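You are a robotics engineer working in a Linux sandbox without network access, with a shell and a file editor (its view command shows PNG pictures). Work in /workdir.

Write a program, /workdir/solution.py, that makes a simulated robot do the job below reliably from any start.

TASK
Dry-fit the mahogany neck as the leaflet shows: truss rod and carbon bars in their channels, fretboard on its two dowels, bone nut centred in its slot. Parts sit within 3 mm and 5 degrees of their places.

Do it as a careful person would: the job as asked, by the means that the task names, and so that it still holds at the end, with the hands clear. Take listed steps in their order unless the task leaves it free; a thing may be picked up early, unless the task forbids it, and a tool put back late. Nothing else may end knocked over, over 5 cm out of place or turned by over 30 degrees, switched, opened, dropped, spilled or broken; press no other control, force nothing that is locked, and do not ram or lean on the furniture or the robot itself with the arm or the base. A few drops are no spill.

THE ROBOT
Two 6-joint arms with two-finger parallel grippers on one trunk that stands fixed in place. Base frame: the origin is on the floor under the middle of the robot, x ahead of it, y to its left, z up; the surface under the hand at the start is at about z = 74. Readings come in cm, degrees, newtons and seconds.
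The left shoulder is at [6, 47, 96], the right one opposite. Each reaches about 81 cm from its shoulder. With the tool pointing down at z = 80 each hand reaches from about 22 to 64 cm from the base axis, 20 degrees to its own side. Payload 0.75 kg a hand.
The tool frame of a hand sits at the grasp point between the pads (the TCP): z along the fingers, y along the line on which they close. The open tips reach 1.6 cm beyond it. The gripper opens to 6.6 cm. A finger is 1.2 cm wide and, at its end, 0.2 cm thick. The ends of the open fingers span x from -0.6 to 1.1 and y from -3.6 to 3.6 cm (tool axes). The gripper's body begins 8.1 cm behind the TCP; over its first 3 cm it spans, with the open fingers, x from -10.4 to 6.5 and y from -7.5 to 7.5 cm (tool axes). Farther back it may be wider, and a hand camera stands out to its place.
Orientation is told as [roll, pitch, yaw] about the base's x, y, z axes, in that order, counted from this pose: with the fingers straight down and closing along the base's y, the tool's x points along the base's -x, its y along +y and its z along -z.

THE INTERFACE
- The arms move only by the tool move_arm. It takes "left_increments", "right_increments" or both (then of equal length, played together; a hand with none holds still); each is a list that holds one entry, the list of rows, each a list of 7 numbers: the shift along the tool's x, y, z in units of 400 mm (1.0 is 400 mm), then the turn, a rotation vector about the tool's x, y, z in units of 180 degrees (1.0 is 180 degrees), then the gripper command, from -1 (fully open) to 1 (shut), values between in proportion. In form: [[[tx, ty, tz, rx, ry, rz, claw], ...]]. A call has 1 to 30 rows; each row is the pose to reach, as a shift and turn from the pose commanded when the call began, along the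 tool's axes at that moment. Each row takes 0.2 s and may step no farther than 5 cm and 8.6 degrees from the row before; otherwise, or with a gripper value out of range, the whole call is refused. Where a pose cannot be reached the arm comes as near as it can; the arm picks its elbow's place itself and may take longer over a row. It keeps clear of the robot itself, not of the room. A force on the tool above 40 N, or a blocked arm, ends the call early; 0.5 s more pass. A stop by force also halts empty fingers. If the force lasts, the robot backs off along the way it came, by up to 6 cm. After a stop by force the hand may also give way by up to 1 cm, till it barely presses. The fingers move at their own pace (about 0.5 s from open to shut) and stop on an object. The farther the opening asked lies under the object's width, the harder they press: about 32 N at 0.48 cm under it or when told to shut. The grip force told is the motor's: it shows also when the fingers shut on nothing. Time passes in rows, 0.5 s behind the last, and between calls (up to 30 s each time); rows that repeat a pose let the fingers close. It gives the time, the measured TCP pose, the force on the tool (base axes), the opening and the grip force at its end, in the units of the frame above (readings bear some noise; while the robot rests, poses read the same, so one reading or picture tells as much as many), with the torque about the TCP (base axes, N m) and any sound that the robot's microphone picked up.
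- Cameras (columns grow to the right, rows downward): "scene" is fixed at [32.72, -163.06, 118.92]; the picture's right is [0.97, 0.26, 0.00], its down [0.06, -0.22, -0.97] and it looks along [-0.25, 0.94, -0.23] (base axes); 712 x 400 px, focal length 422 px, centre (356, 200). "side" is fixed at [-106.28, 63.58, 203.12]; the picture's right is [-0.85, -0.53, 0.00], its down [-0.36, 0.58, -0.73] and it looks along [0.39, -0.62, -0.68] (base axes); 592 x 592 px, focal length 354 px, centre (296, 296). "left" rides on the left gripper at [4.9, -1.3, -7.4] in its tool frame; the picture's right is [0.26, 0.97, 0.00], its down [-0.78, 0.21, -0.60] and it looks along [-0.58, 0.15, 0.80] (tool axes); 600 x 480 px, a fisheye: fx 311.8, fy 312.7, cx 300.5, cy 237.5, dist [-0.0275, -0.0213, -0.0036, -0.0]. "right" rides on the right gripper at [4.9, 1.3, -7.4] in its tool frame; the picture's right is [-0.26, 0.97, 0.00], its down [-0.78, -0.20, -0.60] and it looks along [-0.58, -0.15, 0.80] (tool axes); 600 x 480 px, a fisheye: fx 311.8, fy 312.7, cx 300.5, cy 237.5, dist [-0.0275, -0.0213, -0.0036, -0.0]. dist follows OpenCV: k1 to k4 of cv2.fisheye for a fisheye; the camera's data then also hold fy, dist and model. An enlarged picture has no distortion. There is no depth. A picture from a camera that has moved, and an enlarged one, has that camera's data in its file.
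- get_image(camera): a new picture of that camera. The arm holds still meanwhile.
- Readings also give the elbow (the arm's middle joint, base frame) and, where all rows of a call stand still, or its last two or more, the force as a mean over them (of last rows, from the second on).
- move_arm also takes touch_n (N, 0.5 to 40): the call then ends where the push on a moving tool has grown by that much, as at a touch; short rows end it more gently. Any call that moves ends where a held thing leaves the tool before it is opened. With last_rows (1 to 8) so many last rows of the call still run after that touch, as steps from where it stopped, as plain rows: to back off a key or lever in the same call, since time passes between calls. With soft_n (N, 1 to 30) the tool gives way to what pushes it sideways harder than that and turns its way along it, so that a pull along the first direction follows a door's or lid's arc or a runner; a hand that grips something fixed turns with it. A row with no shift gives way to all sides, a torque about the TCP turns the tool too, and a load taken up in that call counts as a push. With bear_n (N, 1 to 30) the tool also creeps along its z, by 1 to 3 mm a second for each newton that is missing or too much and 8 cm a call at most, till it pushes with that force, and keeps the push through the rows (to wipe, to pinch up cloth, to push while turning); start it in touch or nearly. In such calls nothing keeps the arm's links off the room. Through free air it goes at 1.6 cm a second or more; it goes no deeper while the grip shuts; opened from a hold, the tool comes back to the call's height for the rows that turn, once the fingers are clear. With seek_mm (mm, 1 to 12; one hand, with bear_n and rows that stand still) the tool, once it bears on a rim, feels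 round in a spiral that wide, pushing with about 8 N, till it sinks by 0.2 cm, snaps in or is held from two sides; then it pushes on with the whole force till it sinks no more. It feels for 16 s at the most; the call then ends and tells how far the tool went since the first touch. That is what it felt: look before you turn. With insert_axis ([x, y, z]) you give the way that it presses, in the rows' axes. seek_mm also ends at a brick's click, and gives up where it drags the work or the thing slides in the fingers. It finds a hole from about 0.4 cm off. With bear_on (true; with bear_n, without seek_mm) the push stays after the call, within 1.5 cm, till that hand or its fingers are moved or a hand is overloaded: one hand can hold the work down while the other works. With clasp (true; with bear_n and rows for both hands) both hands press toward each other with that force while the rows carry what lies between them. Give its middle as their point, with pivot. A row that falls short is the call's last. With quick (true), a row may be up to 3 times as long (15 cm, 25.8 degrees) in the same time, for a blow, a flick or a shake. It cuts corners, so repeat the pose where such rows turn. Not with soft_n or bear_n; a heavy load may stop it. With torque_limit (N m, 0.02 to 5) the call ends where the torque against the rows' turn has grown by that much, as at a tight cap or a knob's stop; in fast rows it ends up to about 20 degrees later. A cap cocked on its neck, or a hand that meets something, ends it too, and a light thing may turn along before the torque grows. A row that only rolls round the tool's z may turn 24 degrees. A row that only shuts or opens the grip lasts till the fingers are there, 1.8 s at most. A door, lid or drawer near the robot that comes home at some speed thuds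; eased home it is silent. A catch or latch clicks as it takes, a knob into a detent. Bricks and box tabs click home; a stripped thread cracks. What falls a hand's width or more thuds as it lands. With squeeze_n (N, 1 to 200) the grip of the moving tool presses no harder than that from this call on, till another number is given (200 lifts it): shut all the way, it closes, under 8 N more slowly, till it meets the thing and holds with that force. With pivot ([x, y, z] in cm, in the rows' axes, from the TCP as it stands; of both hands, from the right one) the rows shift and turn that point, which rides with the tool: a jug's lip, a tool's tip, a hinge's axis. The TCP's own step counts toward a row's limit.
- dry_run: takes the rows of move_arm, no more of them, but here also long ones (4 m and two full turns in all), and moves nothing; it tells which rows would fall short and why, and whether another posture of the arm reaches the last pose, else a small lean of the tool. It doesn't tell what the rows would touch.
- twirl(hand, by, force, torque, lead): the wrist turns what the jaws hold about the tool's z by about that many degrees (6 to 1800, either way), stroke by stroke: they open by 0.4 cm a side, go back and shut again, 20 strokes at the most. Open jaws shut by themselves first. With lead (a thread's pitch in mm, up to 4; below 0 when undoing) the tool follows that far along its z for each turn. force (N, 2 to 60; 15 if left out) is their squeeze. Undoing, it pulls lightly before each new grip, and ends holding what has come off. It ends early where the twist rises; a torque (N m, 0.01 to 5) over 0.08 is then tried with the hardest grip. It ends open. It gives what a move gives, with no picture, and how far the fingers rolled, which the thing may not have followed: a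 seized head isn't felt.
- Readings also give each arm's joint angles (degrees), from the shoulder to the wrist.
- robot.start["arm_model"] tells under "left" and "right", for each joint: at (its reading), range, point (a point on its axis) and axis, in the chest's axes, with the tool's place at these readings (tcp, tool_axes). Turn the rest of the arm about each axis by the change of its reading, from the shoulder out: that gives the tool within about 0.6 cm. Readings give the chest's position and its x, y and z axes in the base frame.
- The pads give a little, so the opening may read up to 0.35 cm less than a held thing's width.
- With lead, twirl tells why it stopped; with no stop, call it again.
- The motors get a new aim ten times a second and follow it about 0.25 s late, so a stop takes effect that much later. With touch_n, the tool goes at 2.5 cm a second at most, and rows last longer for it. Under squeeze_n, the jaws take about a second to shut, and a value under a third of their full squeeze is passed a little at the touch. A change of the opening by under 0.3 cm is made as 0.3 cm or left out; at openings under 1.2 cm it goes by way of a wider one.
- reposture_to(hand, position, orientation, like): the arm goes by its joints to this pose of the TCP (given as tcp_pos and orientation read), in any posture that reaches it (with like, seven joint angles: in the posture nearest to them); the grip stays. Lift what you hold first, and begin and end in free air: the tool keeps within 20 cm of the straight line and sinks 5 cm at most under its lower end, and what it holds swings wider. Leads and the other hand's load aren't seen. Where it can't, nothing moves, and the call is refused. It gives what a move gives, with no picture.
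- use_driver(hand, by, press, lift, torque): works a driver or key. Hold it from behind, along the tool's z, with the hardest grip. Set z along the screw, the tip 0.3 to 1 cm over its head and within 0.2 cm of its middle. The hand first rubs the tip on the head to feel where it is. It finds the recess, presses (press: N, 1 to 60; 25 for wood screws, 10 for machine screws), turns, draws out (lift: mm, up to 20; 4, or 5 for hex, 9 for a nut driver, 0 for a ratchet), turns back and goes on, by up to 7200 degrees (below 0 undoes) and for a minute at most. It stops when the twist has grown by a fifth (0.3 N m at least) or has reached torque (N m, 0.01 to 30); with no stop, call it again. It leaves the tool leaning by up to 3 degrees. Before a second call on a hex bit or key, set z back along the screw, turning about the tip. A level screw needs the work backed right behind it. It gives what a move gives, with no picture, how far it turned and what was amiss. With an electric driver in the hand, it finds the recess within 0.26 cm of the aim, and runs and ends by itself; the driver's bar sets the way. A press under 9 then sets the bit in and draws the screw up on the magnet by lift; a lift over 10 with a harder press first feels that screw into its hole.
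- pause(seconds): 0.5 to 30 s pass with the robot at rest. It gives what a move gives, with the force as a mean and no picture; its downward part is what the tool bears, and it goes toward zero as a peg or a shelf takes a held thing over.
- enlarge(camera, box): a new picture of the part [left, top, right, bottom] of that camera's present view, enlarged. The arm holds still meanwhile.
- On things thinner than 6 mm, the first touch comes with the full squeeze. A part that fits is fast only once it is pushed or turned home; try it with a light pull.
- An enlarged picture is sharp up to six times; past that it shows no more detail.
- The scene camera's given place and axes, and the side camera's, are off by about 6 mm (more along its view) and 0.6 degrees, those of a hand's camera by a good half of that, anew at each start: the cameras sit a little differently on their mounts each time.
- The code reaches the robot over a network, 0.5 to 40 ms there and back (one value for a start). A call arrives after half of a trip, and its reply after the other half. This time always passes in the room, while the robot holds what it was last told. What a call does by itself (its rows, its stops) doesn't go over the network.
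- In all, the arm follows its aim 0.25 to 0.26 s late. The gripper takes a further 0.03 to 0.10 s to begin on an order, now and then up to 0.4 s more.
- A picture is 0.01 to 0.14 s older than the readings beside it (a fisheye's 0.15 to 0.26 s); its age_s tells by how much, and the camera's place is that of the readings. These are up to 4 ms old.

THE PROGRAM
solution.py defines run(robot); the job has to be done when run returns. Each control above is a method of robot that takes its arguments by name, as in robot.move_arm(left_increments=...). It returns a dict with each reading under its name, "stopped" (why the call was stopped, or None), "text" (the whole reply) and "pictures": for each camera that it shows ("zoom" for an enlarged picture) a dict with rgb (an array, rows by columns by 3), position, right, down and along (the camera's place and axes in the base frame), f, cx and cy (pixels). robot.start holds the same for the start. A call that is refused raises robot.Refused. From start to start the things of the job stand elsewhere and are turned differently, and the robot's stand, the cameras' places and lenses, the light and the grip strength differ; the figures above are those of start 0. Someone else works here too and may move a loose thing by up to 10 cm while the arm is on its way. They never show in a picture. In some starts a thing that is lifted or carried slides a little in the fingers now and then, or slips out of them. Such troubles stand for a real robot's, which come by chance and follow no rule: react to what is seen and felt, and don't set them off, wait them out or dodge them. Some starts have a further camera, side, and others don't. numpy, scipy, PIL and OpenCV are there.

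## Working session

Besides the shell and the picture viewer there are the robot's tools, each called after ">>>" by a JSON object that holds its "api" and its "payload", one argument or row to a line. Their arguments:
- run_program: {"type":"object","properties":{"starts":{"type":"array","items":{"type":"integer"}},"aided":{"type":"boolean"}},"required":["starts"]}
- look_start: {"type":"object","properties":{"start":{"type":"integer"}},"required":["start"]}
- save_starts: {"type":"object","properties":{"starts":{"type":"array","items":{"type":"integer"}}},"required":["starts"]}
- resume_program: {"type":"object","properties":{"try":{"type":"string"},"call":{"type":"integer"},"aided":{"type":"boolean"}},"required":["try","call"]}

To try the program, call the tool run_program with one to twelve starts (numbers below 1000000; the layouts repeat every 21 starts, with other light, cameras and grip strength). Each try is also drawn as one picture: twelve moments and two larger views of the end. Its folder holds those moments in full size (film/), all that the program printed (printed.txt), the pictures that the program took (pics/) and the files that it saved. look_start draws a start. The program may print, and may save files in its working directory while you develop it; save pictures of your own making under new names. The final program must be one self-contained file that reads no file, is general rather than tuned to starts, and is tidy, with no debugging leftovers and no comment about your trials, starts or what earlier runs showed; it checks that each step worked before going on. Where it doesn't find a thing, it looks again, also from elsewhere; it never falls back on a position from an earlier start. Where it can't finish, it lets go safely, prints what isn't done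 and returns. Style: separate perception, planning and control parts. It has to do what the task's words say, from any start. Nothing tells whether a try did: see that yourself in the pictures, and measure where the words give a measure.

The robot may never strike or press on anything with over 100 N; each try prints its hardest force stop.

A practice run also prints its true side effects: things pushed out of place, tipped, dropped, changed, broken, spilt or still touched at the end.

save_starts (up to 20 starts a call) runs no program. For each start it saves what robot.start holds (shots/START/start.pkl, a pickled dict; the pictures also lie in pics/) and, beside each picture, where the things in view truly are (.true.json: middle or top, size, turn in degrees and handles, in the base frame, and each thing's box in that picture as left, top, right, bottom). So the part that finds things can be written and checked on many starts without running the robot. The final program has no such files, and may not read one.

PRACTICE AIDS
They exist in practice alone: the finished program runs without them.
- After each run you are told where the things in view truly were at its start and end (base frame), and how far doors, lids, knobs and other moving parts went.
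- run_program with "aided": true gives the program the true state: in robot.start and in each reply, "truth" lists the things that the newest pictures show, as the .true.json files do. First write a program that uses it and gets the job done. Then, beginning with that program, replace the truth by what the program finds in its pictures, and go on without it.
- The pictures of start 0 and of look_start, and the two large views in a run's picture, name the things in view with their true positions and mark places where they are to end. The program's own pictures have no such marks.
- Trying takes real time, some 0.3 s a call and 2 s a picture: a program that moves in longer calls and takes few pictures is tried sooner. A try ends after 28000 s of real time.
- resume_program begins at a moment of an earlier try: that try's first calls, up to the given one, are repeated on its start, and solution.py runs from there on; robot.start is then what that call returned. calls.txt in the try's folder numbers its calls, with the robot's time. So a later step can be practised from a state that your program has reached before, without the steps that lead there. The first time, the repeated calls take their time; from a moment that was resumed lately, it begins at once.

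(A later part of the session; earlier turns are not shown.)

```bash
cd /workdir; grep -n "NUT_SLOT *=\|NUT_SLOT," src/20_models.py | head -3; for s in 74 65 63 67; do echo == $s; grep -B2 -A7 -m1 "plan nut.*to (0.00" runs/037_start$s/out.txt | grep -v " look " | cut -c1-190;  grep -A40 -m1 "plan nut.*to (0.00" runs/037_start$s/out.txt | grep -E "measure nut|inside|hover" | sed -n 2,5p | cut -c1-190; done
```

```text
107:HEEL, NUT_SLOT = -32.05, (14.96, 15.59)
132:    edges += [line((-2, y, rim), (2, y, rim), side * Y, LIGHT) for y, side in zip((*NUT_SLOT, 16.35), (-1, 1, -1))]
== 74
[249 c924 1777s] measure fretboard sup 0.89/2543 x 0.86/1533 (-0.01 -8.46 3.43) y0.0 p0.0 r0.2 d [-0.01 0.08 0.03][0 0.2 0] w 6.08 T[0 -8.5 3.4] y0 t0
[250 c924 1777s] OFFSETS [-0.02 0.08 0.04] [0 0.08 0.01] [-0.01 0.07 0.04]
[251 c924 1777s] plan nut right cost 1.1 tip [0 0.47 0.37] z [0 0.34 -0.94] y [1 0 0] q [65 45 83 -10 72 -17] [50 51 63 -20 55 -119] to (0.00 15.28 3.40) y-90.0
[255 c941 1796s] measure nut sup 0.87/326 x 0.76/94 (-21.12 10.56 0.71) y178.3 p-0.0 r0.0 d [0.08 -0.04 -0.03][0.4 1.4 0.4] w 3.28 T[-21.1 10.6 0.6] y-2 t0
      land 4/-6 47/2 15/-8 24/-20 28/-10 11/1      land 13/-11 7/14 8/8 16/1 16/10 8/6
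[256 c954 1807s] gripped 0.39 28N
[260 c968 1834s] measure nut sup 0.54/186 x 0.56/73 (-0.22 14.80 5.02) y-88.7 p0.1 r-1.0 d [-0.18 -0.11 0.18][-0.6 -0.5 1.1] w 0.39 T[-0.2 14.9 4.9] y90 t0
[264 c981 1861s] measure nut sup 0.81/189 x 0.74/74 (0.13 15.05 4.35) y-89.9 p0.7 r0.0 d [0.04 -0.05 -0.03][-0.2 -0.5 0.3] w 0.39 T[0.1 15.2 4.3] y89 t1
[265 c990 1880s] hover [-0.12 0.03 0.12] [-0.12 0.04 0.13] [-0.12 0.04 0.13]
[266 c992 1883s] inside -0.06
== 65
[229 c819 1686s] measure fretboard sup 0.85/2309 x 0.81/1416 (-0.06 -8.46 3.45) y0.0 p0.0 r0.2 d [-0.06 0.08 0.05][0 0.2 0] w 6.07 T[-0.1 -8.5 3.4] y0 t0
[230 c819 1686s] OFFSETS [-0.08 0.08 0.05] [-0.04 0.08 0.05] [-0.06 0.08 0.06]
[231 c819 1687s] plan nut right cost 3.9 tip [0 1.18 0.59] z [0 -0.77 -0.64] y [1 0 0] q [16 43 100 61 60 -137] [54 67 43 -54 50 84] to (0.00 15.28 3.40) y90.0
[235 c833 1703s] measure nut sup 0.78/478 x 0.74/121 (-16.41 -3.97 0.66) y-160.8 p-0.0 r3.9 d [0.08 0.05 -0.04][1.3 -2.7 -0.1] w 1.51 T[-16.4 -4 0.6] y199 t0
      land 4/-11 51/16 18/-3 7/11      land 3/7 4/-2
[236 c840 1708s] gripped 0.37 33N
[240 c856 1736s] measure nut sup 0.76/195 x 0.73/73 (-0.01 15.02 4.45) y89.8 p0.5 r2.2 d [-0.1 -0.02 0.04][-1 0.4 0] w 0.37 T[-0.1 15.1 4.4] y90 t2
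[244 c869 1751s] measure nut sup 0.76/196 x 0.73/67 (0.12 15.37 4.45) y90.1 p-0.7 r0.0 d [0.02 0.02 0][-0.2 -0.3 0.6] w 0.37 T[0 15.4 4.4] y90 t1
[245 c875 1761s] hover [0.01 0 0.24] [0.01 -0.01 0.19] [0 0 0.21]
[246 c877 1764s] inside 0.09
== 63
[208 c707 1438s] measure fretboard sup 0.93/2752 x 0.90/1744 (-0.07 -8.45 3.46) y0.1 p-0.0 r0.4 d [-0.07 0.09 0.06][0 0.4 0.1] w 6.07 T[-0.1 -8.5 3.4] y0 t0
[209 c707 1438s] OFFSETS [-0.12 0.09 0.04] [-0.02 0.09 0.06] [-0.07 0.08 0.07]
[210 c707 1438s] plan nut left cost 2.1 tip [-0.02 0.44 0.43] z [0.06 0.5 -0.86] y [1 0 0.07] q [-24 42 93 -45 45 -84] [-51 64 41 23 56 116] to (0.00 15.28 3.40) y-90.0
[214 c721 1454s] measure nut sup 0.84/440 x 0.72/85 (-7.12 32.17 0.74) y178.8 p-0.3 r-9.2 d [-0.09 -0.08 0.14][0.3 10 0] w 1.48 T[-7 32.1 0.6] y179 t0
      land 16/2 9/1      land 14/2 27/-26 11/-5 10/9 12/12 7/7 11/7 12/8 13/12 15/13 12/16 6/9
[215 c736 1467s] gripped 0.38 26N
[219 c752 1497s] measure nut sup 0.91/192 x 0.90/79 (0.18 15.28 4.73) y-89.7 p-0.2 r-0.4 d [-0.02 -0.04 -0.03][-0.6 0.2 0] w 0.38 T[0.1 15.2 4.7] y-90 t4
[223 c764 1519s] measure nut sup 0.94/186 x 0.95/77 (0.02 15.17 4.35) y-90.2 p0.7 r-1.5 d [-0.02 -0.03 0.02][-0.5 0.1 0.1] w 0.38 T[0 15.2 4.3] y270 t5
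[224 c772 1535s] hover [0.04 0.04 0.19] [0.04 0.03 0.23] [0.03 0.06 0.21]
[225 c774 1538s] inside 0.01
== 67
[233 c831 1593s] measure fretboard sup 0.93/2448 x 0.90/1559 (-0.00 -8.42 3.44) y-0.0 p0.0 r0.3 d [0 0.12 0.04][0 0.3 0] w 6.06 T[0 -8.5 3.4] y0 t0
[234 c831 1593s] OFFSETS [0.01 0.12 0.04] [-0.02 0.12 0.03] [0 0.12 0.05]
[235 c831 1593s] plan nut left cost 2.0 tip [-0.02 0.44 0.43] z [0.06 0.5 -0.86] y [1 0 0.07] q [-54 48 79 21 78 22] [-46 63 44 27 51 123] to (0.00 15.28 3.40) y-90.0
[239 c846 1610s] measure nut sup 0.94/311 x 0.82/85 (-21.79 28.19 0.76) y7.0 p-0.1 r-0.4 d [0.12 -0.19 -0.1][0.2 -0.4 0.1] w 3.29 T[-21.7 28.2 0.6] y187 t0
      land 12/-17 32/-1 11/-9      land 2/-2
[240 c851 1613s] gripped 0.38 31N
[244 c862 1629s] measure nut sup 0.95/130 x 0.95/60 (0.07 15.46 4.77) y-90.4 p0.3 r-0.2 d [0.06 0.01 0.07][-0.3 -0.7 -0.4] w 0.36 T[0 15.4 4.7] y90 t2
[248 c874 1646s] measure nut sup 0.92/186 x 0.87/75 (0.19 15.43 4.28) y-89.3 p-0.5 r0.7 d [0.02 0.02 -0.03][0.9 0.3 0.9] w 0.36 T[0.1 15.4 4.2] y91 t3
[249 c878 1652s] hover [-0.04 -0.01 0.22] [-0.04 0.03 0.18] [-0.03 -0.01 0.2]
[250 c880 1656s] inside 0.09
```

```bash
cd /workdir; sed -n '/^\[332 /,$p' runs/037_start68/out.txt | grep -v " look " | cut -c1-185; echo; sed -n '/^\[224 /,/^\[259 /p' runs/037_start68/out.txt | grep -E "nut|Setb" | cut -c1-185; for s in 63 64 67 69 77 78 80 83; do grep "plan nut.*to (0.00" runs/037_start$s/out.txt | cut -c18-125 | tail -1;  grep "measure nut" runs/037_start$s/out.txt | tail -1 | sed -E 's/.* x [0-9./]+//; s/ d .* T/ T/'; done
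```

```text
[332 c1190 2091s] plan nut left cost 3.5 tip [-0.02 -0.44 0.54] z [0.05 0.71 -0.71] y [1 0 0.07] q [-71 55 72 59 50 69] [-51 68 40 44 49 105] to (0.00 15.28 3.40) y-90.0
[336 c1205 2110s] measure nut sup 0.88/313 x 0.83/81 (-20.02 11.97 0.62) y-91.1 p-0.1 r-0.2 d [-0.02 -0.03 0.02][-0.2 0.1 -1.1] w 3.25 T[-20 12 0.6] y269 t0
      land 12/-6 40/54 11/-20 3/9      land 11/5 10/-15 10/16 5/-6
[337 c1214 2117s] gripped 0.38 27N
[341 c1224 2130s] measure nut sup 0.84/100 x 0.88/40 (0.16 15.37 4.92) y-90.3 p-0.9 r-0.4 d [-0.07 0.01 0.06][-0.1 0.4 -0.5] w 0.38 T[0.2 15.3 4.9] y-90 t5
      land 15/-51 63/4 22/27
[345 c1235 2143s] measure nut sup 0.80/79 x 0.66/38 (-0.18 15.46 3.85) y-90.5 p-0.5 r-0.6 d [0.02 -0.01 -0.02][-0.7 0 0.1] w 0.38 T[-0.2 15.4 3.8] y270 t4
      land 20/7 18/-41 14/20 11/20 7/23 3/20 14/-12 9/26 8/-15 7/-18 2/11
[346 c1245 2161s] hover [-0.02 0.02 0.12] [-0.02 0.01 0.09] [-0.01 0.02 0.1]
   sank 0N[0.02 0.03 -0.35]
[347 c1248 2170s] inside 0.25
[351 c1256 2183s] measure nut sup 0.93/84 x 0.82/28 (-0.03 15.35 3.47) y-90.0 p-0.6 r-0.6 d [-0.04 0.01 0.04][0.1 0.4 0.2] w 0.38 T[0 15.3 3.4] y-90 t4
[352 c1256 2183s] OFFSETS [-0.04 0.07 0.09] [-0.04 0.07 0.05] [-0.02 0.08 0.07]
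[356 c1268 2196s] measure nut sup 0.99/252 x 0.96/68 (0.00 15.41 3.46) y-89.9 p-0.3 r-18.7 d [0 0.14 0.06][-18.7 0.3 0.1] w 1.48 T[0 15.4 3.4] y270 t25
[357 c1268 2196s] OFFSETS [0 -0.06 0.1] [0 -0.05 0.08] [0.01 0.33 0.03]
      land 8/-111 8/18 18/20 13/18 10/14 8/6 5/-3   sank 0N[-0.03 -0.03 -0.64]
[362 c1294 2226s] measure nut sup 0.34/319 x 0.32/114 (0.10 15.38 3.70) y-91.3 p-2.5 r-27.4 d [0.1 0.11 0.3][-27.3 2.8 -0.7] w 2.00 T[0.1 15.7 3.3] y-90 t90
Setback: the nut is not where it should be.
Not fitted: nut.
[362 c1300 2232s] END

[224 c765 1520s] plan nut right cost 1.7 tip [0 -1.97 0.37] z [0 -0.34 -0.94] y [1 0 0] q [29 45 90 71 39 -114] [58 48 75 -23 50 68] to (-20.00 12.00 0.60) y90.0
[228 c777 1531s] measure nut sup 0.22/254 x 0.20/65 (-9.87 4.70 1.98) y-178.4 p-26.0 r7.1 d [0.47 0.04 0.51][-0.1 -7.4 4.6] w 1.49 T[-10.6 4.1 1.9] y-6 t2 old
Setback: the nut is not where it should be.
[249 c873 1657s]   cand nut 0.80 q0.65/20 (2.26 31.93 2.09) y102.7 p40.0 r0.9
[252 c882 1673s] inspect nut sup 0.18/242 x 0.26/58 (2.25 32.17 1.77) y102.5 p34.9 r-1.5 d  w 6.55 T[-10.7 3.9 1.7] y-6 t10
[253 c882 1673s]   cand nut 0.56 q0.22/32 (2.12 32.00 2.74) y103.6 p40.2 r49.7
[256 c891 1680s] inspect nut sup 0.14/288 x 0.23/70 (2.70 31.69 2.32) y110.2 p41.8 r48.2 d  w 6.55 T[-10.7 3.9 1.7] y-6 t10
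[257 c891 1680s]   cand nut 0.48 q0.39/23 (-10.76 4.69 1.64) y172.5 p-26.0 r-4.8
[258 c891 1680s] found nut None
plan nut left cost 2.1 tip [-0.02 0.44 0.43] z [0.06 0.5 -0.86] y [1 0 0.07] q [-24 42 93 -45 45 -84] [-51 6
 (0.12 15.27 3.36) y-89.8 p-0.0 r2.0 T[0.2 15.3 3.4] y270 t0
 plan nut left cost 2.5 tip [0.28 0 0.35] z [0.34 0 -0.94] y [0 1 0] q [-34 59 53 13 51 -20] [-25 46 73 -18 
 (0.01 15.32 3.40) y-89.8 p-0.5 r2.4 T[0 15.2 3.4] y-90 t0
plan nut left cost 2.0 tip [-0.02 0.44 0.43] z [0.06 0.5 -0.86] y [1 0 0.07] q [-54 48 79 21 78 22] [-46 63 
 (0.08 15.25 3.39) y-89.6 p0.3 r2.1 T[0.1 15.3 3.4] y90 t0
plan nut left cost 0.9 tip [0 0 0.2] z [0 0 -1] y [1 0 0] q [-49 31 107 1 40 -50] [-31 49 64 1 64 -31] to (0
 (0.01 15.29 3.38) y89.8 p-0.7 r-0.2 T[0 15.3 3.4] y-90 t0
plan nut right cost 1.3 tip [0 0.47 0.37] z [0 0.34 -0.94] y [1 0 0] q [61 45 81 -25 47 -101] [54 62 42 -18 
 (0.03 15.29 3.41) y-89.5 p0.2 r-0.2 T[0 15.3 3.4] y-90 t0
plan nut right cost 1.2 tip [0 0.47 0.37] z [0 0.34 -0.94] y [1 0 0] q [62 44 85 -27 45 -104] [47 60 46 -18 
 (0.18 15.27 3.37) y-89.9 p0.2 r1.6 T[0.1 15.3 3.4] y-90 t0
plan nut right cost 3.8 tip [0 1.14 0.56] z [0 -0.71 -0.71] y [1 0 0] q [69 43 98 -89 28 120] [55 68 38 -50 
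 (-0.06 15.26 3.40) y88.8 p0.3 r-0.5 T[-0.1 15.3 3.4] y269 t0
plan nut left cost 2.8 tip [-0.02 -0.36 0.43] z [0.06 0.5 -0.86] y [1 0 0.07] q [-41 55 64 -14 90 -25] [-58 
 (0.13 15.28 3.39) y-90.4 p0.3 r1.3 T[0.1 15.3 3.4] y90 t0
```

```bash
cd /workdir; grep -E "found nut|inspect nut" runs/037_start68/out.txt | head -2 | cut -c1-170; sed -n '/plan fretboard/,/^\[224 /p' runs/037_start68/out.txt | grep -v " look " | head -12| cut -c1-185; echo; sed -n '/plan fretboard/,/Setback/p' runs/037_start64/out.txt | grep -v " look " | head -14| cut -c1-185; echo; sed -n '/plan fretboard/,/Setback/p' runs/037_start80/out.txt | grep -v " look " | head -14| cut -c1-185; for s in 67 68 79 80; do grep -A14 -E "plan (carbon|truss).* y \[[-0-9. ]+ -?0\.[01][0-9]\]" runs/037_start$s/out.txt | grep -E "plan|measure" | sed -E 's/.* y (\[[^]]*\]) q.*/PLAN \1/; s/.* (r[-0-9.]+) d.* (t[0-9]+).*/\1 \2/' | tr '\n' ' '; echo; done
```

```text
[ 34 c117 521s] inspect nut sup 0.94/308 x 0.82/60 (-10.34 4.66 1.47) y173.5 p-25.8 r-0.3 d  w 6.60 T[-10.3 4.6 1.5] y-6 t26
[ 35 c117 521s] found nut (-10.34 4.66 1.47) y173.5 p-25.8 r-0.3
[214 c717 1454s] plan fretboard right cost 3.3 tip [-0.02 -9.53 -0.77] z [0.13 0.34 -0.93] y [-0.99 0 -0.14] q [8 66 39 20 66 -88] [14 29 115 38 29 -110] to (-12.27 -6.02 1.90) y-2.8
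[218 c733 1471s] measure fretboard sup 0.94/3435 x 0.94/2076 (9.94 -6.44 1.62) y-5.4 p0.0 r0.5 d [-0.01 0.07 -0.11][-0.1 0.2 -0.1] w 6.60 T[10 -6.5 1.7] y-6 t0
      land 30/-2 8/-8      land 16/-8 19/-3 8/3
[219 c739 1476s] gripped 5.30 26N
[223 c755 1506s] measure fretboard sup 0.91/2075 x 0.88/1318 (-13.00 -6.14 3.34) y-3.4 p-2.0 r-0.3 d [-0.03 0.02 -0.31][-1.5 -0.2 -0.6] w 5.30 T[-12.9 -6.2 3.3] y-4 t2
      land 39/-41 81/-56 35/-21 13/5 15/6 12/9 17/11
[224 c765 1520s] plan nut right cost 1.7 tip [0 -1.97 0.37] z [0 -0.34 -0.94] y [1 0 0] q [29 45 90 71 39 -114] [58 48 75 -23 50 68] to (-20.00 12.00 0.60) y90.0
[259 c891 1680s] plan fretboard right cost 0.4 tip [0 0 -0.2] z [0 0 -1] y [1 0 0] q [33 36 92 -1 49 122] [23 57 50 0 75 110] to (0.00 -8.54 3.40) y-0.0
[263 c906 1696s] measure fretboard sup 0.93/2443 x 0.91/1481 (-12.47 -6.01 2.46) y-2.4 p1.4 r-7.4 d [0.03 -0.07 -0.01][0.1 -4.3 -0.1] w 6.58 T[-12.5 -5.9 2.4] y-2 t8
      land 18/-20 33/-110 5/6      land 10/16 10/8 24/34 16/5 18/7 10/8 11/9 8/-19 5/7
[264 c919 1708s] gripped 4.99 28N
[268 c934 1728s] measure fretboard sup 0.77/2253 x 0.70/1417 (-0.31 -8.47 5.20) y-0.2 p-1.4 r0.4 d [-0.02 0.25 0.06][0.1 -0.1 0.1] w 4.99 T[-0.3 -8.6 5.2] y0 t1

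[233 c834 1678s] plan fretboard left cost 3.5 tip [-0.01 16.53 -0.97] z [0.07 -0.34 -0.94] y [-1 0 -0.07] q [-18 65 42 -16 66 -98] [-40 38 96 -23 36 -99] to (-12.94 -9.15 1.90) y-4.4
[237 c850 1701s] measure fretboard sup 0.90/1905 x 0.90/1033 (10.73 2.06 1.65) y2.6 p0.1 r0.4 d [0.06 -0.03 -0.03][0.1 -0.3 0] w 6.60 T[10.7 2 1.7] y3 t0
      land 15/14 51/-17 8/-5      land 18/18 6/-6 4/-9 6/-1
[238 c858 1708s] gripped 4.44 33N
[242 c873 1756s] measure fretboard sup 0.26/1790 x 0.32/1149 (-12.82 -8.98 2.95) y-3.3 p4.2 r-2.1 d [0.32 -0.1 -1.03][4 -1.8 1] w 4.48 T[-11.5 -9 3] y2 t4
      land 36/-26 30/-33 21/-17
[243 c879 1781s] plan fretboard right cost 0.9 tip [0 0.47 -0.03] z [0 0.34 -0.94] y [1 0 0] q [47 42 85 20 37 128] [38 62 42 17 62 123] to (0.00 -8.54 3.40) y-0.0
[247 c896 1797s] measure fretboard sup 0.29/2113 x 0.39/1229 (-12.86 -9.37 1.97) y-4.1 p-0.2 r0.9 d [0.09 -0.22 0.07][-0.1 0.9 0.3] w 6.56 T[-11.6 -9.4 1.9] y0 t0
Setback: the fretboard is not where it should be.
[273 c1003 1928s] plan fretboard right cost 0.9 tip [0 0.47 -0.03] z [0 0.34 -0.94] y [1 0 0] q [45 44 81 22 41 122] [38 62 41 17 63 123] to (0.00 -8.54 3.40) y-0.0
[277 c1018 1942s] measure fretboard sup 0.95/2548 x 0.94/1508 (-11.72 -9.39 2.10) y-0.1 p-0.1 r0.4 d [-0.02 -0.05 -0.09][-0.1 -0.5 0] w 6.56 T[-11.6 -9.4 1.9] y0 t0
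      land 38/-8 51/-4 7/2      land 7/4
[278 c1023 1946s] gripped 4.96 32N
[282 c1037 1967s] measure fretboard sup 0.93/1448 x 0.91/832 (0.06 -8.71 5.16) y0.1 p-1.4 r0.6 d [0.01 0 0.05][0.1 -0.2 0.3] w 4.96 T[0 -8.8 5.1] y0 t1

[179 c623 1275s] plan fretboard right cost 3.2 tip [-0.02 -9.53 -0.88] z [0.1 0.34 -0.93] y [0.99 0 0.1] q [13 68 36 15 64 96] [13 26 121 37 25 68] to (-14.29 -8.05 1.90) y-2.3
[183 c638 1292s] measure fretboard sup 0.90/2820 x 0.95/1686 (9.53 -3.24 1.61) y-1.8 p0.0 r0.7 d [0.03 -0.02 -0.13][-0.1 0.3 -0.2] w 6.60 T[9.5 -3.3 1.7] y-2 t0
      land 3/18 26/-26 12/-4 19/-1 9/20 5/-11      land 17/15 31/-59 5/22 14/32 22/18 8/26 6/13 11/11 2/-1
[184 c654 1310s] gripped 5.30 28N
[188 c669 1343s] measure fretboard sup 0.92/1504 x 0.95/964 (-14.71 -7.97 3.07) y-2.6 p-4.3 r-0.4 d [0.06 -0.11 -0.83][-4.3 -0.2 -0.6] w 5.28 T[-14.7 -8.1 3] y-3 t4
      land 24/-57 80/-43 29/18 34/19 30/17 26/-10 12/10
[189 c679 1361s] plan fretboard right cost 0.3 tip [0 0 -0.2] z [0 0 -1] y [1 0 0] q [34 34 99 -5 45 126] [26 54 56 -5 67 115] to (0.00 -8.54 3.40) y-0.0
[193 c694 1376s] measure fretboard sup 0.94/2264 x 0.92/1316 (-14.22 -7.91 2.03) y-2.6 p-0.1 r0.1 d [0.06 0.14 0.13][-0.1 0.1 -0.3] w 6.38 T[-14.2 -7.9 1.9] y-3 t0
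      land 9/-16 29/19 3/-5      land 2/-5
[194 c699 1380s] gripped 4.97 28N
[195 c700 1382s] HALT right row 5 (right hand): the held thing left the tool; the commanded pose is now the meas [2.4, 1.0, -1.0] [] tip [-14.13 -7.88 4.4]
Setback: the right arm stopped: stopped in row 5 (right hand): the held thing left the tool; the commanded pose is now the measured one.
[221 c808 1518s] plan fretboard right cost 0.3 tip [0 0 -0.2] z [0 0 -1] y [1 0 0] q [34 34 98 -5 45 127] [26 54 56 -5 67 115] to (0.00 -8.54 3.40) y-0.0
[225 c822 1533s] measure fretboard sup 0.93/2251 x 0.90/1304 (-14.32 -7.97 2.04) y-2.6 p-0.1 r0.1 d [-0.05 -0.07 0.02][0.2 -0.2 0] w 6.60 T[-14.2 -8 1.9] y-3 t0
```

```bash
cd /workdir; ls; wc -l src/*
```

```text
brief.sh
build.py
det.py
detall.sh
dev.py
devlib.py
exp
hooks.py
log.sh
mock.py
mont.py
pics
plot.py
refit.py
runs
shots
show.py
solution.py
src
src_bak_025
src_bak_031
src_bak_034
src_bak_035
src_bak_036
src_bak_037
start0
sub.py
v
    22 src/00_head.py
   184 src/10_geometry.py
   266 src/20_models.py
   151 src/25_parts.py
   384 src/30_perception.py
   126 src/40_calibration.py
   305 src/50_planning.py
   168 src/60_control.py
   324 src/70_workshop.py
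   407 src/80_job.py
  2337 total
```

```bash
cd /workdir; cat src/80_job*
```

```text
# ======================================================================================================
# The job: takes each part to its seat, and checks every step
# ======================================================================================================
class Fitter(Workshop):
    """Fits the parts in the leaflet's order. It keeps count of what it moves to get at them, so that nothing strays far."""
    PATIENCE = 12

    def __init__(self, robot):
        super().__init__(robot)
        self.rakes, self.shoves, self.pulled = 0, 0, 0.0

    def pick(self, part, transfer):
        """Takes a part and lifts it clear."""
        hand, grasp, kind = transfer.hand, transfer.grasp, part.kind
        part.place, part.width, part.trials = transfer.start, grasp["width"], 0
        up = way_out(part.place @ grasp["tool"])
        self.go(hand, shifted(part.place @ grasp["tool"], 3.5 * up))
        hand.busy = True
        hand.grip(roomy_width(part.place @ grasp["tool"], part.width, self.solids(part)))
        marks = point(grasp["tool"], TIP) + np.outer((0, 0.2, -0.2), kind.shape.axis * kind.shape.size)
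        slack = [(0.06, 0.06, 0.04), (0.1, 0.2, 0.1), (0.1, 0.2, 0.1)]
        self.measure(hand, part, marks, slack, kind.doubt, origin(part.place), to_grip=True)
        tool = part.place @ grasp["tool"]
        if finger_room(tool, part.width, self.solids(part)) < -0.1:
            raise Trouble(f"there is no room to grip the {kind.name}")
        tips = np.array([(x, side * hand.opening / 2, TIP_Z) for x in TIP_X for side in (-1, 1)])
        above = 0.9 + part.width * abs(tool[2, 1])
        hand.glide(shifted(tool, above * up))
        hand.settle(tips, carry(tool, tips) + above * up, np.full(tips.shape, 0.1), up)
        hand.nudge(np.outer(np.linspace(0, -above, 5)[1:], up))
        hand.settle(tips, carry(tool, tips), np.tile((0.08, 0.08, 0.05), (4, 1)), up, first=0)
        slip = twist_between(inverse(grasp["tool"]), inverse(hand.tool) @ part.place, TIP) * (1, 0, 1, 0, 1, 0)
        hand.grip(0)
        hand.held, part.hold, part.home = part, twisted(inverse(grasp["tool"]), slip, TIP), part.place
        self.note("gripped", hand, part)
        self.check_grip(hand)
        hand.rise(2.5, up)
        self.check_grip(hand)

    def check_grip(self, hand):
        part = hand.held
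        if not part or hand.opening < max(0.6 * part.width - 0.1, part.width - 1):
            hand.held = None
            raise Trouble(f"the {hand.side} hand has lost its part")

    def measure_held(self, hand, marks):
        self.check_grip(hand)
        part, turned = hand.held, np.kron(np.eye(2), hand.tool[:3, :3])
        part.place = hand.tool @ part.hold
        doubt = turned @ np.diag(part.kind.looseness ** 2) @ turned.T
        self.measure(hand, part, marks, part.kind.slack, doubt, point(hand.tool, TIP))

    def release(self, hand):
        part, hand.held = hand.held, None
        part.place = hand.tool @ part.hold
        hand.grip(open_width(part.width))
        hand.rise(3.5, way_out(hand.tool))

    def marks(self, hand, kind, goal):
        """A kind's marks; of a long one, the first is at the end that the other hand sees best."""
        marks = np.array(kind.marks, float)
        if kind.long and point(goal, marks[0])[1] * self.end_of(hand) > point(goal, marks[1])[1] * self.end_of(hand):
            marks[:2] = marks[1::-1]
        return marks

    def offsets(self, part, goal, marks):
        offsets = carry(part.place, marks) - carry(goal, marks)
        self.note("offsets", part, offsets)
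        return offsets

    def hover(self, hand, place, marks, height, scale):
        """Settles the held part so far above a place."""
        part = hand.held
        hand.settle(carry(part.hold, marks), carry(place, marks) + height * Z, scale * np.array(part.kind.slack))

    def line_up(self, hand, place, marks):
        """Brings the held part close above a place, till the pictures agree that it is there."""
        part = hand.held
        height = 0.35 if part.kind.long else 0.7
        for _ in range(3):
            hand.glide(shifted(place, (height + 0.35) * Z) @ inverse(part.hold))
            self.hover(hand, place, marks, height, 3)
            expected = part.hold
            self.measure_held(hand, marks)
            if norm(carry(part.hold, marks) - carry(expected, marks)).max() < (0.45 if part.kind.long else 0.25):
                return

    def set_down(self, hand, place):
        """Lays the held part on a free place."""
        part = hand.held
        marks = self.marks(hand, part.kind, place)
        self.go(hand, shifted(place, 2 * Z) @ inverse(part.hold))
        with suppress(Trouble):
            self.measure_held(hand, marks)
        self.check_grip(hand)
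        hand.glide(shifted(place, 0.9 * Z) @ inverse(part.hold))
        self.hover(hand, place, marks, 0.5, 3)
        hand.nudge(np.outer(np.arange(1, 8) * 0.1, -Z))
        self.release(hand)

    def room_to_sink(self, hand, goal):
        """How far the held part can go down to its goal before the fingers touch something."""
        part = hand.held
        grip = point(inverse(part.hold), TIP)
        drop = max(0, point(part.place, grip)[2] - point(goal, grip)[2])
        return drop - min(drop, release_height(shifted(hand.tool, -drop * Z), part.width, self.solids(part), drop))

    def rock_in(self, hand, goal, marks, onward):
        """Rocks a rod or bar down if it has found its groove; tells whether it will drop into place when it is let go."""
        part, kind = hand.held, hand.held.kind
        self.measure_held(hand, marks)
        offsets = self.offsets(part, goal, marks)
        for _ in range(2 if offsets[0, 2] < kind.seat - 0.15 and abs(offsets[0] @ kind.across) < 0.25 else 0):
            slide = onward * (0.22 - offsets[0] @ onward)
            depth = self.room_to_sink(hand, goal) + 0.25
            hand.nudge(np.vstack([np.linspace(0, slide, 5)[1:], slide + wiggle(kind.across, depth)]))
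            self.measure_held(hand, marks)
            offsets = self.offsets(part, goal, marks)
            if np.all(offsets[:, 2] < (0.65 * kind.seat, kind.seat + 0.75)) and abs(offsets[:, :2]).max() < 0.25:
                return True
        return False

    def push_in(self, hand, goal, marks):
        """Pushes a small part down from above its seat, and tells whether it is well in. For a dowel, that is felt."""
        part, kind = hand.held, hand.held.kind
        part.place = hand.tool @ part.hold
        foot = point(part.place, (0, 0, marks[0, 2]))
        above = origin(part.place)[2] - origin(goal)[2] - kind.seat
        inside = hand.sink(foot, self.room_to_sink(hand, goal), kind.across, 0.3, kind.firmness, above + 0.2) - above
        self.note("inside", round(inside, 2))
        if kind is DOWEL_KIND:
            return inside > 0.45
        for _ in range(3 if inside > 0.04 else 0):
            self.measure_held(hand, marks)
            offsets = self.offsets(part, goal, marks)
            if offsets[:2, 2].mean() > kind.seat - 0.08 or abs(offsets[:2, 1]).max() > 0.15:
                return False
            if abs(offsets[0, 0]) < 0.12:
                return True
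            hand.slide(-offsets[0, 0] * X)
        return False

    def thread_on(self, hand, goal, marks):
        """Steers the fretboard down once one of its holes is on a dowel; tells whether both have got there."""
        part, kind = hand.held, hand.held.kind
        for last in (False, False, False, True):
            self.measure_held(hand, marks)
            offsets = self.offsets(part, goal, marks)[:2]
            threaded = (offsets[:, 2] < kind.seat - 0.15) & (norm(offsets[:, :2]) < 0.25)
            if threaded.all() and offsets[:, 2].max() < kind.seat / 2:
                return True
            if last or not threaded.any():
                return False
            slide = -X * offsets[~threaded, 0].sum() / 2
            depth = self.room_to_sink(hand, goal) + 0.1
            hand.nudge(np.vstack([np.linspace(0, slide, 3)[1:], slide + wiggle(kind.across, depth)]))

    def seat(self, hand, goal):
        """Offers the held part to its seat, one end first if it is long, till it is so far in that it can be let go."""
        part = hand.held
        kind, marks = part.kind, self.marks(hand, part.kind, goal)
        lead = point(goal, marks[0])
        along = unit(lead - point(goal, marks[1]))
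        onward = Y if kind is ROD_KIND else along
        entry = twisted(goal, np.r_[kind.seat * Z - kind.backoff * onward, np.cross(Z, along) * kind.lean * DEG], lead)
        self.go(hand, shifted(entry, 1.5 * Z) @ inverse(part.hold))
        self.measure_held(hand, marks)
        for attempt in range(7):
            self.line_up(hand, entry, marks)
            if kind.long:
                aside, shifts = feeling(kind.across, attempt)
                self.hover(hand, shifted(entry, aside), marks, 0.15, 1)
                self.offsets(Part(kind, hand.tool @ part.hold), entry, marks)
                hand.nudge(shifts)
                done = self.thread_on(hand, goal, marks) if kind is BOARD_KIND else self.rock_in(hand, goal, marks, onward)
            else:
                self.hover(hand, shifted(entry, scatter(kind.across, attempt)), marks, 0.2, 1)
                self.offsets(Part(kind, hand.tool @ part.hold), entry, marks)
                done = self.push_in(hand, goal, marks)
            if done:
                return self.release(hand)
            hand.nudge(wiggle(kind.across, -1.0, 0.15)[1::2])
            hand.rise(kind.seat)
        raise Trouble(f"the {kind.name} does not go in")

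    def poise(self, tools, opening, solids, room=-1.0, onward=0 * Z):
        """Brings a hand to one of the tool poses; returns the hand, and the pose that it was to take."""
        hand, tool = plan_touch(self.hands, tools, opening, solids, room, onward)
        self.go(hand, shifted(tool, 3.2 * Z))
        hand.grip(opening)
        self.look(hand)
        tips = np.array([(x, 0, TIP_Z) for x in TIP_X])
        hand.glide(shifted(tool, 0.8 * Z))
        hand.settle(tips, carry(tool, tips), np.tile((0.06, 0.06, 0.12), (2, 1)))
        return hand, tool

    def rake(self, edge, way, distance):
        """Sets shut fingertips down behind a point of a thing's upper edge, and draws it along; returns the hand."""
        tools = fingertip_poses([edge - gap * way - 0.45 * Z for gap in (0.7, 1.0, 1.3)], range(0, 360, 15))
        small = [solid.grown(0.2) for part in self.parts if not part.kind.long and part.place is not None
                 for solid in part.shape.solids_at(part.place)]
        hand, tool = self.poise(tools, 0, self.solids() + small, 0.12, (distance + 0.5) * way)
        hand.glide(shifted(tool, (free_travel(tool, 0, way, self.solids()) + distance) * way), 0.4, free=False)
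        hand.glide(shifted(hand.tool, 0.4 * (Z - way)), free=False)
        hand.rise(3.5)
        hand.grip(FULL_OPENING)
        return hand

    def pull(self, swing, distance):
        """Takes the fretboard's rest by the end of a cross bar, and swings it; returns the hand."""
        way, opening = swing.way, 3.0
        heading = np.arctan2(swing.along[1], swing.along[0]) / DEG
        tools = fingertip_poses([swing.end + (BOARD_REST.size[0] / 2 + 0.8) * way + 0.45 * Z], (heading, heading + 180))
        hand, tool = self.poise(tools, opening, self.solids(), 0.15, (distance - 0.6) * way)
        hand.glide(shifted(tool, -min(1.0, free_travel(tool, opening, -way, self.solids())) * way), 0.3, free=False)
        hand.grip(0)
        hand.glide(swing(hand.tool, distance), 0.4, free=False)
        hand.grip(opening)
        hand.rise(4, -hand.tool[:3, 2])
        return hand

    def draw_nearer(self, part):
        """Swings one end of the fretboard toward the robot, on its rest or with it, if that helps; tells whether it does."""
        rest, hand, start = self.stands[BOARD_REST], self.nearer_hand(origin(part.place)), part.place
        swing, solids = Swing(rest, point(hand.calibration.mounting(), hand.linkage.shoulder)), self.solids(part, BOARD_REST)
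        offsets = (carry(start, np.outer((-BOARD_SPAN, BOARD_SPAN), Y)) - origin(rest)) @ swing.way
        if abs(start[2, 3] - BOARD_REST.size[2] - 0.3) > 0.3 or abs(offsets).max() > 4.5:
            return False
        board, bars = carry(start, BOARD.wires), carry(shifted(rest, 0.7 * swing.way), BOARD_REST.wires)
        raking = swing.room(board, 3.8 - offsets.clip(0).sum(), solids)
        pulling = swing.room(np.vstack([board, bars]), (7.5 - self.pulled) * (offsets[0] < 0.4), solids)
        options = [(0.0, 0.0, 0.0), *((0.3 + 0.3 * self.rakes, share * raking, 0.0) for share in (1, 0.7)),
                   *((0.8, share * pulling, share * pulling) for share in (1, 0.8))]
        _, distance, pulled = min(options, key=lambda option: option[0] + fetching_cost(
            self.hands, part.kind, swing(start, option[1]), solids + BOARD_REST.solids_at(swing(rest, option[2]))))
        if distance < 0.5:
            return False
        self.rakes, self.pulled = self.rakes + (not pulled), self.pulled + pulled
        if pulled:
            hand = self.pull(swing, distance)
        else:
            y = 10 * np.sign(start[:3, 1] @ swing.along)
            edge = point(start, (-board_half_width(y) * np.sign(start[:3, 0] @ swing.way), y, 0.3))
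            hand = self.rake(edge, swing.way, distance * (BOARD_SPAN + 10) / (2 * BOARD_SPAN))
        self.stands[BOARD_REST] = swing(rest, pulled)
        part.place, *others = (swing(start, share * distance) for share in (1, 0.8, 0.6, 0.4, 0.2, 0))
        self.measure(hand, part, np.array(part.kind.marks), part.kind.slack, spread(0.5, 1.5), origin(part.place), others)
        if pulled:
            rest = part.place @ inverse(start) @ rest
            self.stands[BOARD_REST] = pose(origin(rest) * (1, 1, 0), levelled(rest))
        return True

    def shove_block(self, part):
        """Shoves the dowel block away from a small part that is close beside it; tells whether it does."""
        block, body = self.stands.get(BLOCK), part.shape.solids_at(part.place)
        if block is None or self.shoves > 1 or clearance(carry(block, BLOCK.wires), body) > 1.3:
            return False
        sides = np.vstack([block[:3, :2].T, -block[:3, :2].T])
        way = sides[(sides @ (origin(block) - origin(part.place))).argmax()]
        middle = origin(block) - way * BLOCK.size[0] / 2 + Z * BLOCK.size[2] / 2
        edges = [middle + offset * np.cross(Z, way) for offset in signed(1, 2, 3)]
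        edge = min(edges, key=lambda edge: norm(edge - middle) + 9 * (clearance(edge - 0.6 * way, body) < 0.7))
        if clearance(carry(shifted(block, 2.2 * way), BLOCK.wires), self.solids(BLOCK, part)) < 0.2:
            return False
        self.shoves += 1
        self.rake(edge, way, 2.0)
        self.take_stock()
        return True

    def press(self, part, mark, depth, slide):
        """Presses a part down above one of its marks by some depth, and slides it."""
        spot = point(part.place, (*(0.9 * mark[:2]), 0)) + Z * part.shape.size[2] / 2
        hand, tool = self.poise(fingertip_poses([spot + 0.25 * Z], range(0, 360, 15)), 0, self.solids(part))
        touch = point(hand.tool @ inverse(tool), spot + 0.25 * Z)
        hand.sink(touch, touch[2] - spot[2] + depth + 0.05, part.kind.across, 0.08, part.kind.firmness)
        if slide.any():
            hand.nudge([-0.15 * Z, -0.3 * Z])
            hand.slide(slide)
        hand.rise(3.5)
        hand.grip(2)
        return hand

    def confirm(self, hand, part, goal):
        """Looks whether a part that was let go sits at its goal; presses it home if it stands proud or has slid."""
        kind, along = part.kind, goal[:3, 1] * (part.kind is not DOWEL_KIND)
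        for extra in (0, 0.1, 0.2, 0.3, None):
            if kind is BAR_KIND and lies_flush(self.side_views(part, goal), goal, 0.2):
                part.place = part.goal = goal
                return
            marks, last, part.place = self.marks(hand, kind, goal), part.place, goal
            hand.busy = True
            self.measure(hand, part, marks, kind.slack, kind.doubt, origin(goal), [last])
            hand.busy = False
            offsets = self.offsets(part, goal, marks)
            heights, slid = offsets[:, 2], offsets.mean(axis=0) @ along
            if heights.min() < -0.3 or abs(offsets - slid * along)[:, :2].max() > 0.45 or abs(slid) > 1.5:
                break
            if heights.max() < 0.18 and abs(offsets[:, :2]).max() < kind.tolerance:
                part.goal = goal
                return
            if extra is not None:
                slide = -slid * along * (abs(slid) > 0.15)
                hand = self.press(part, marks[heights[:2].argmax()], max(0, heights[:2].max()) + extra, slide)
        raise Trouble(f"the {kind.name} is not seated")

    def stand_by(self, part):
        """Brings the hand that is nearer to a part to where it sees it."""
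        hand = self.nearer_hand(origin(part.place))
        self.view_from(hand, origin(part.place), np.array([-10, 0, 20]))
        return hand

    def free_goals(self, kind):
        taken = [origin(part.goal) for part in self.parts if part.kind is kind and part.goal is not None]
        return [goal for goal in kind.goals if all(norm(origin(goal) - spot) > 0.5 for spot in taken)]

    def plan(self, part, start, goal, seat=None, limit=25.0):
        seat = part.kind.seat if seat is None else seat
        return plan_transfer(self.hands, part.kind, start, goal, self.solids(part), seat, limit)

    def relay(self, part, goals, limit):
        """Moves a part to a place from which a goal costs less than the limit; tells whether there was one."""
        for place in itertools.islice(resting_places(part, self.stands.get(ROD_REST), self.solids(part)), 40):
            if any(self.plan(part, place, goal, limit=limit).hand for goal in goals):
                transfer = self.plan(part, part.place, place, seat=0)
                if transfer.hand:
                    self.note("plan", part, transfer)
                    self.pick(part, transfer)
                    self.set_down(transfer.hand, transfer.goal)
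                    part.place, transfer.hand.busy = place, False
                    return True
        return False

    def advance(self, kind):
        """Seats one part of a kind, or makes that easier: by clearing it of small parts, or by a relay."""
        self.note("state")
        loose = [part for part in self.parts if part.goal is None and part.place is not None]
        goals = self.free_goals(kind)
        for part, goal in itertools.product((part for part in loose if part.kind is kind), goals):
            goal = part.nearest(goal)
            if part.engages(goal):
                part.trials += 1
                return self.confirm(self.stand_by(part), part, goal)
        options = [(self.plan(part, part.place, goal), part) for part in loose if part.kind is kind for goal in goals]
        if not options:
            raise Trouble(f"the {kind.name} was not found")
        transfer, part = min(options, key=lambda option: option[0].cost)
        for small in (small for small in loose if kind.long and not small.kind.long):
            if clearance(carry(small.place, small.shape.wires), part.shape.solids_at(part.place)) < 0.3:
                if self.relay(small, small.kind.goals, 25):
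                    return
        if transfer.cost > kind.ease:
            eased = self.draw_nearer(part) if kind is BOARD_KIND else not kind.long and self.shove_block(part)
            if eased or self.relay(part, goals, min(25, transfer.cost - 1.5)):
                return
        self.note("plan", part, transfer)
        if not transfer.hand:
            raise Trouble(f"the {kind.name} is out of reach")
        self.pick(part, transfer)
        self.seat(transfer.hand, transfer.goal)
        self.confirm(transfer.hand, part, transfer.goal)

    def put_back(self, hand):
        """Frees a hand: its part goes back to where it was, or else to any free place."""
        part = hand.held
        solids = self.solids(part)
        places = (easiest_pose(hand, place, solids)
                  for place in (part.home, *resting_places(part, self.stands.get(ROD_REST), solids)))
        with suppress(Trouble):
            hand.rest()
            self.check_grip(hand)
            for place in itertools.islice((place for place in places if place is not None), 5):
                with suppress(Trouble):
                    hand.rise(1.5)
                    return self.set_down(hand, place)
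                self.check_grip(hand)
            hand.push(12, 8)
            self.release(hand)

    def let_go(self):
        """Puts down what the hands hold, and takes them away."""
        for hand in self.hands:
            if hand.held:
                self.put_back(hand)
            hand.held, hand.busy = None, False
        for hand in self.hands:
            with suppress(Trouble):
                self.park(hand)

    def work(self):
        """Does the job, and takes stock anew after each setback; returns the kinds that are left undone."""
        for _ in range(self.PATIENCE):
            try:
                self.take_stock()
                for kind in KINDS:
                    while self.free_goals(kind):
                        self.advance(kind)
                break
            except Trouble as trouble:
                print(f"Setback: {trouble}.")
            finally:
                self.let_go()
        return [kind for kind in KINDS if self.free_goals(kind)]


def run(robot):
    undone = Fitter(robot).work()
    print("Not fitted: " + ", ".join(kind.name for kind in undone) + "." if undone else "All parts are seated.")
```

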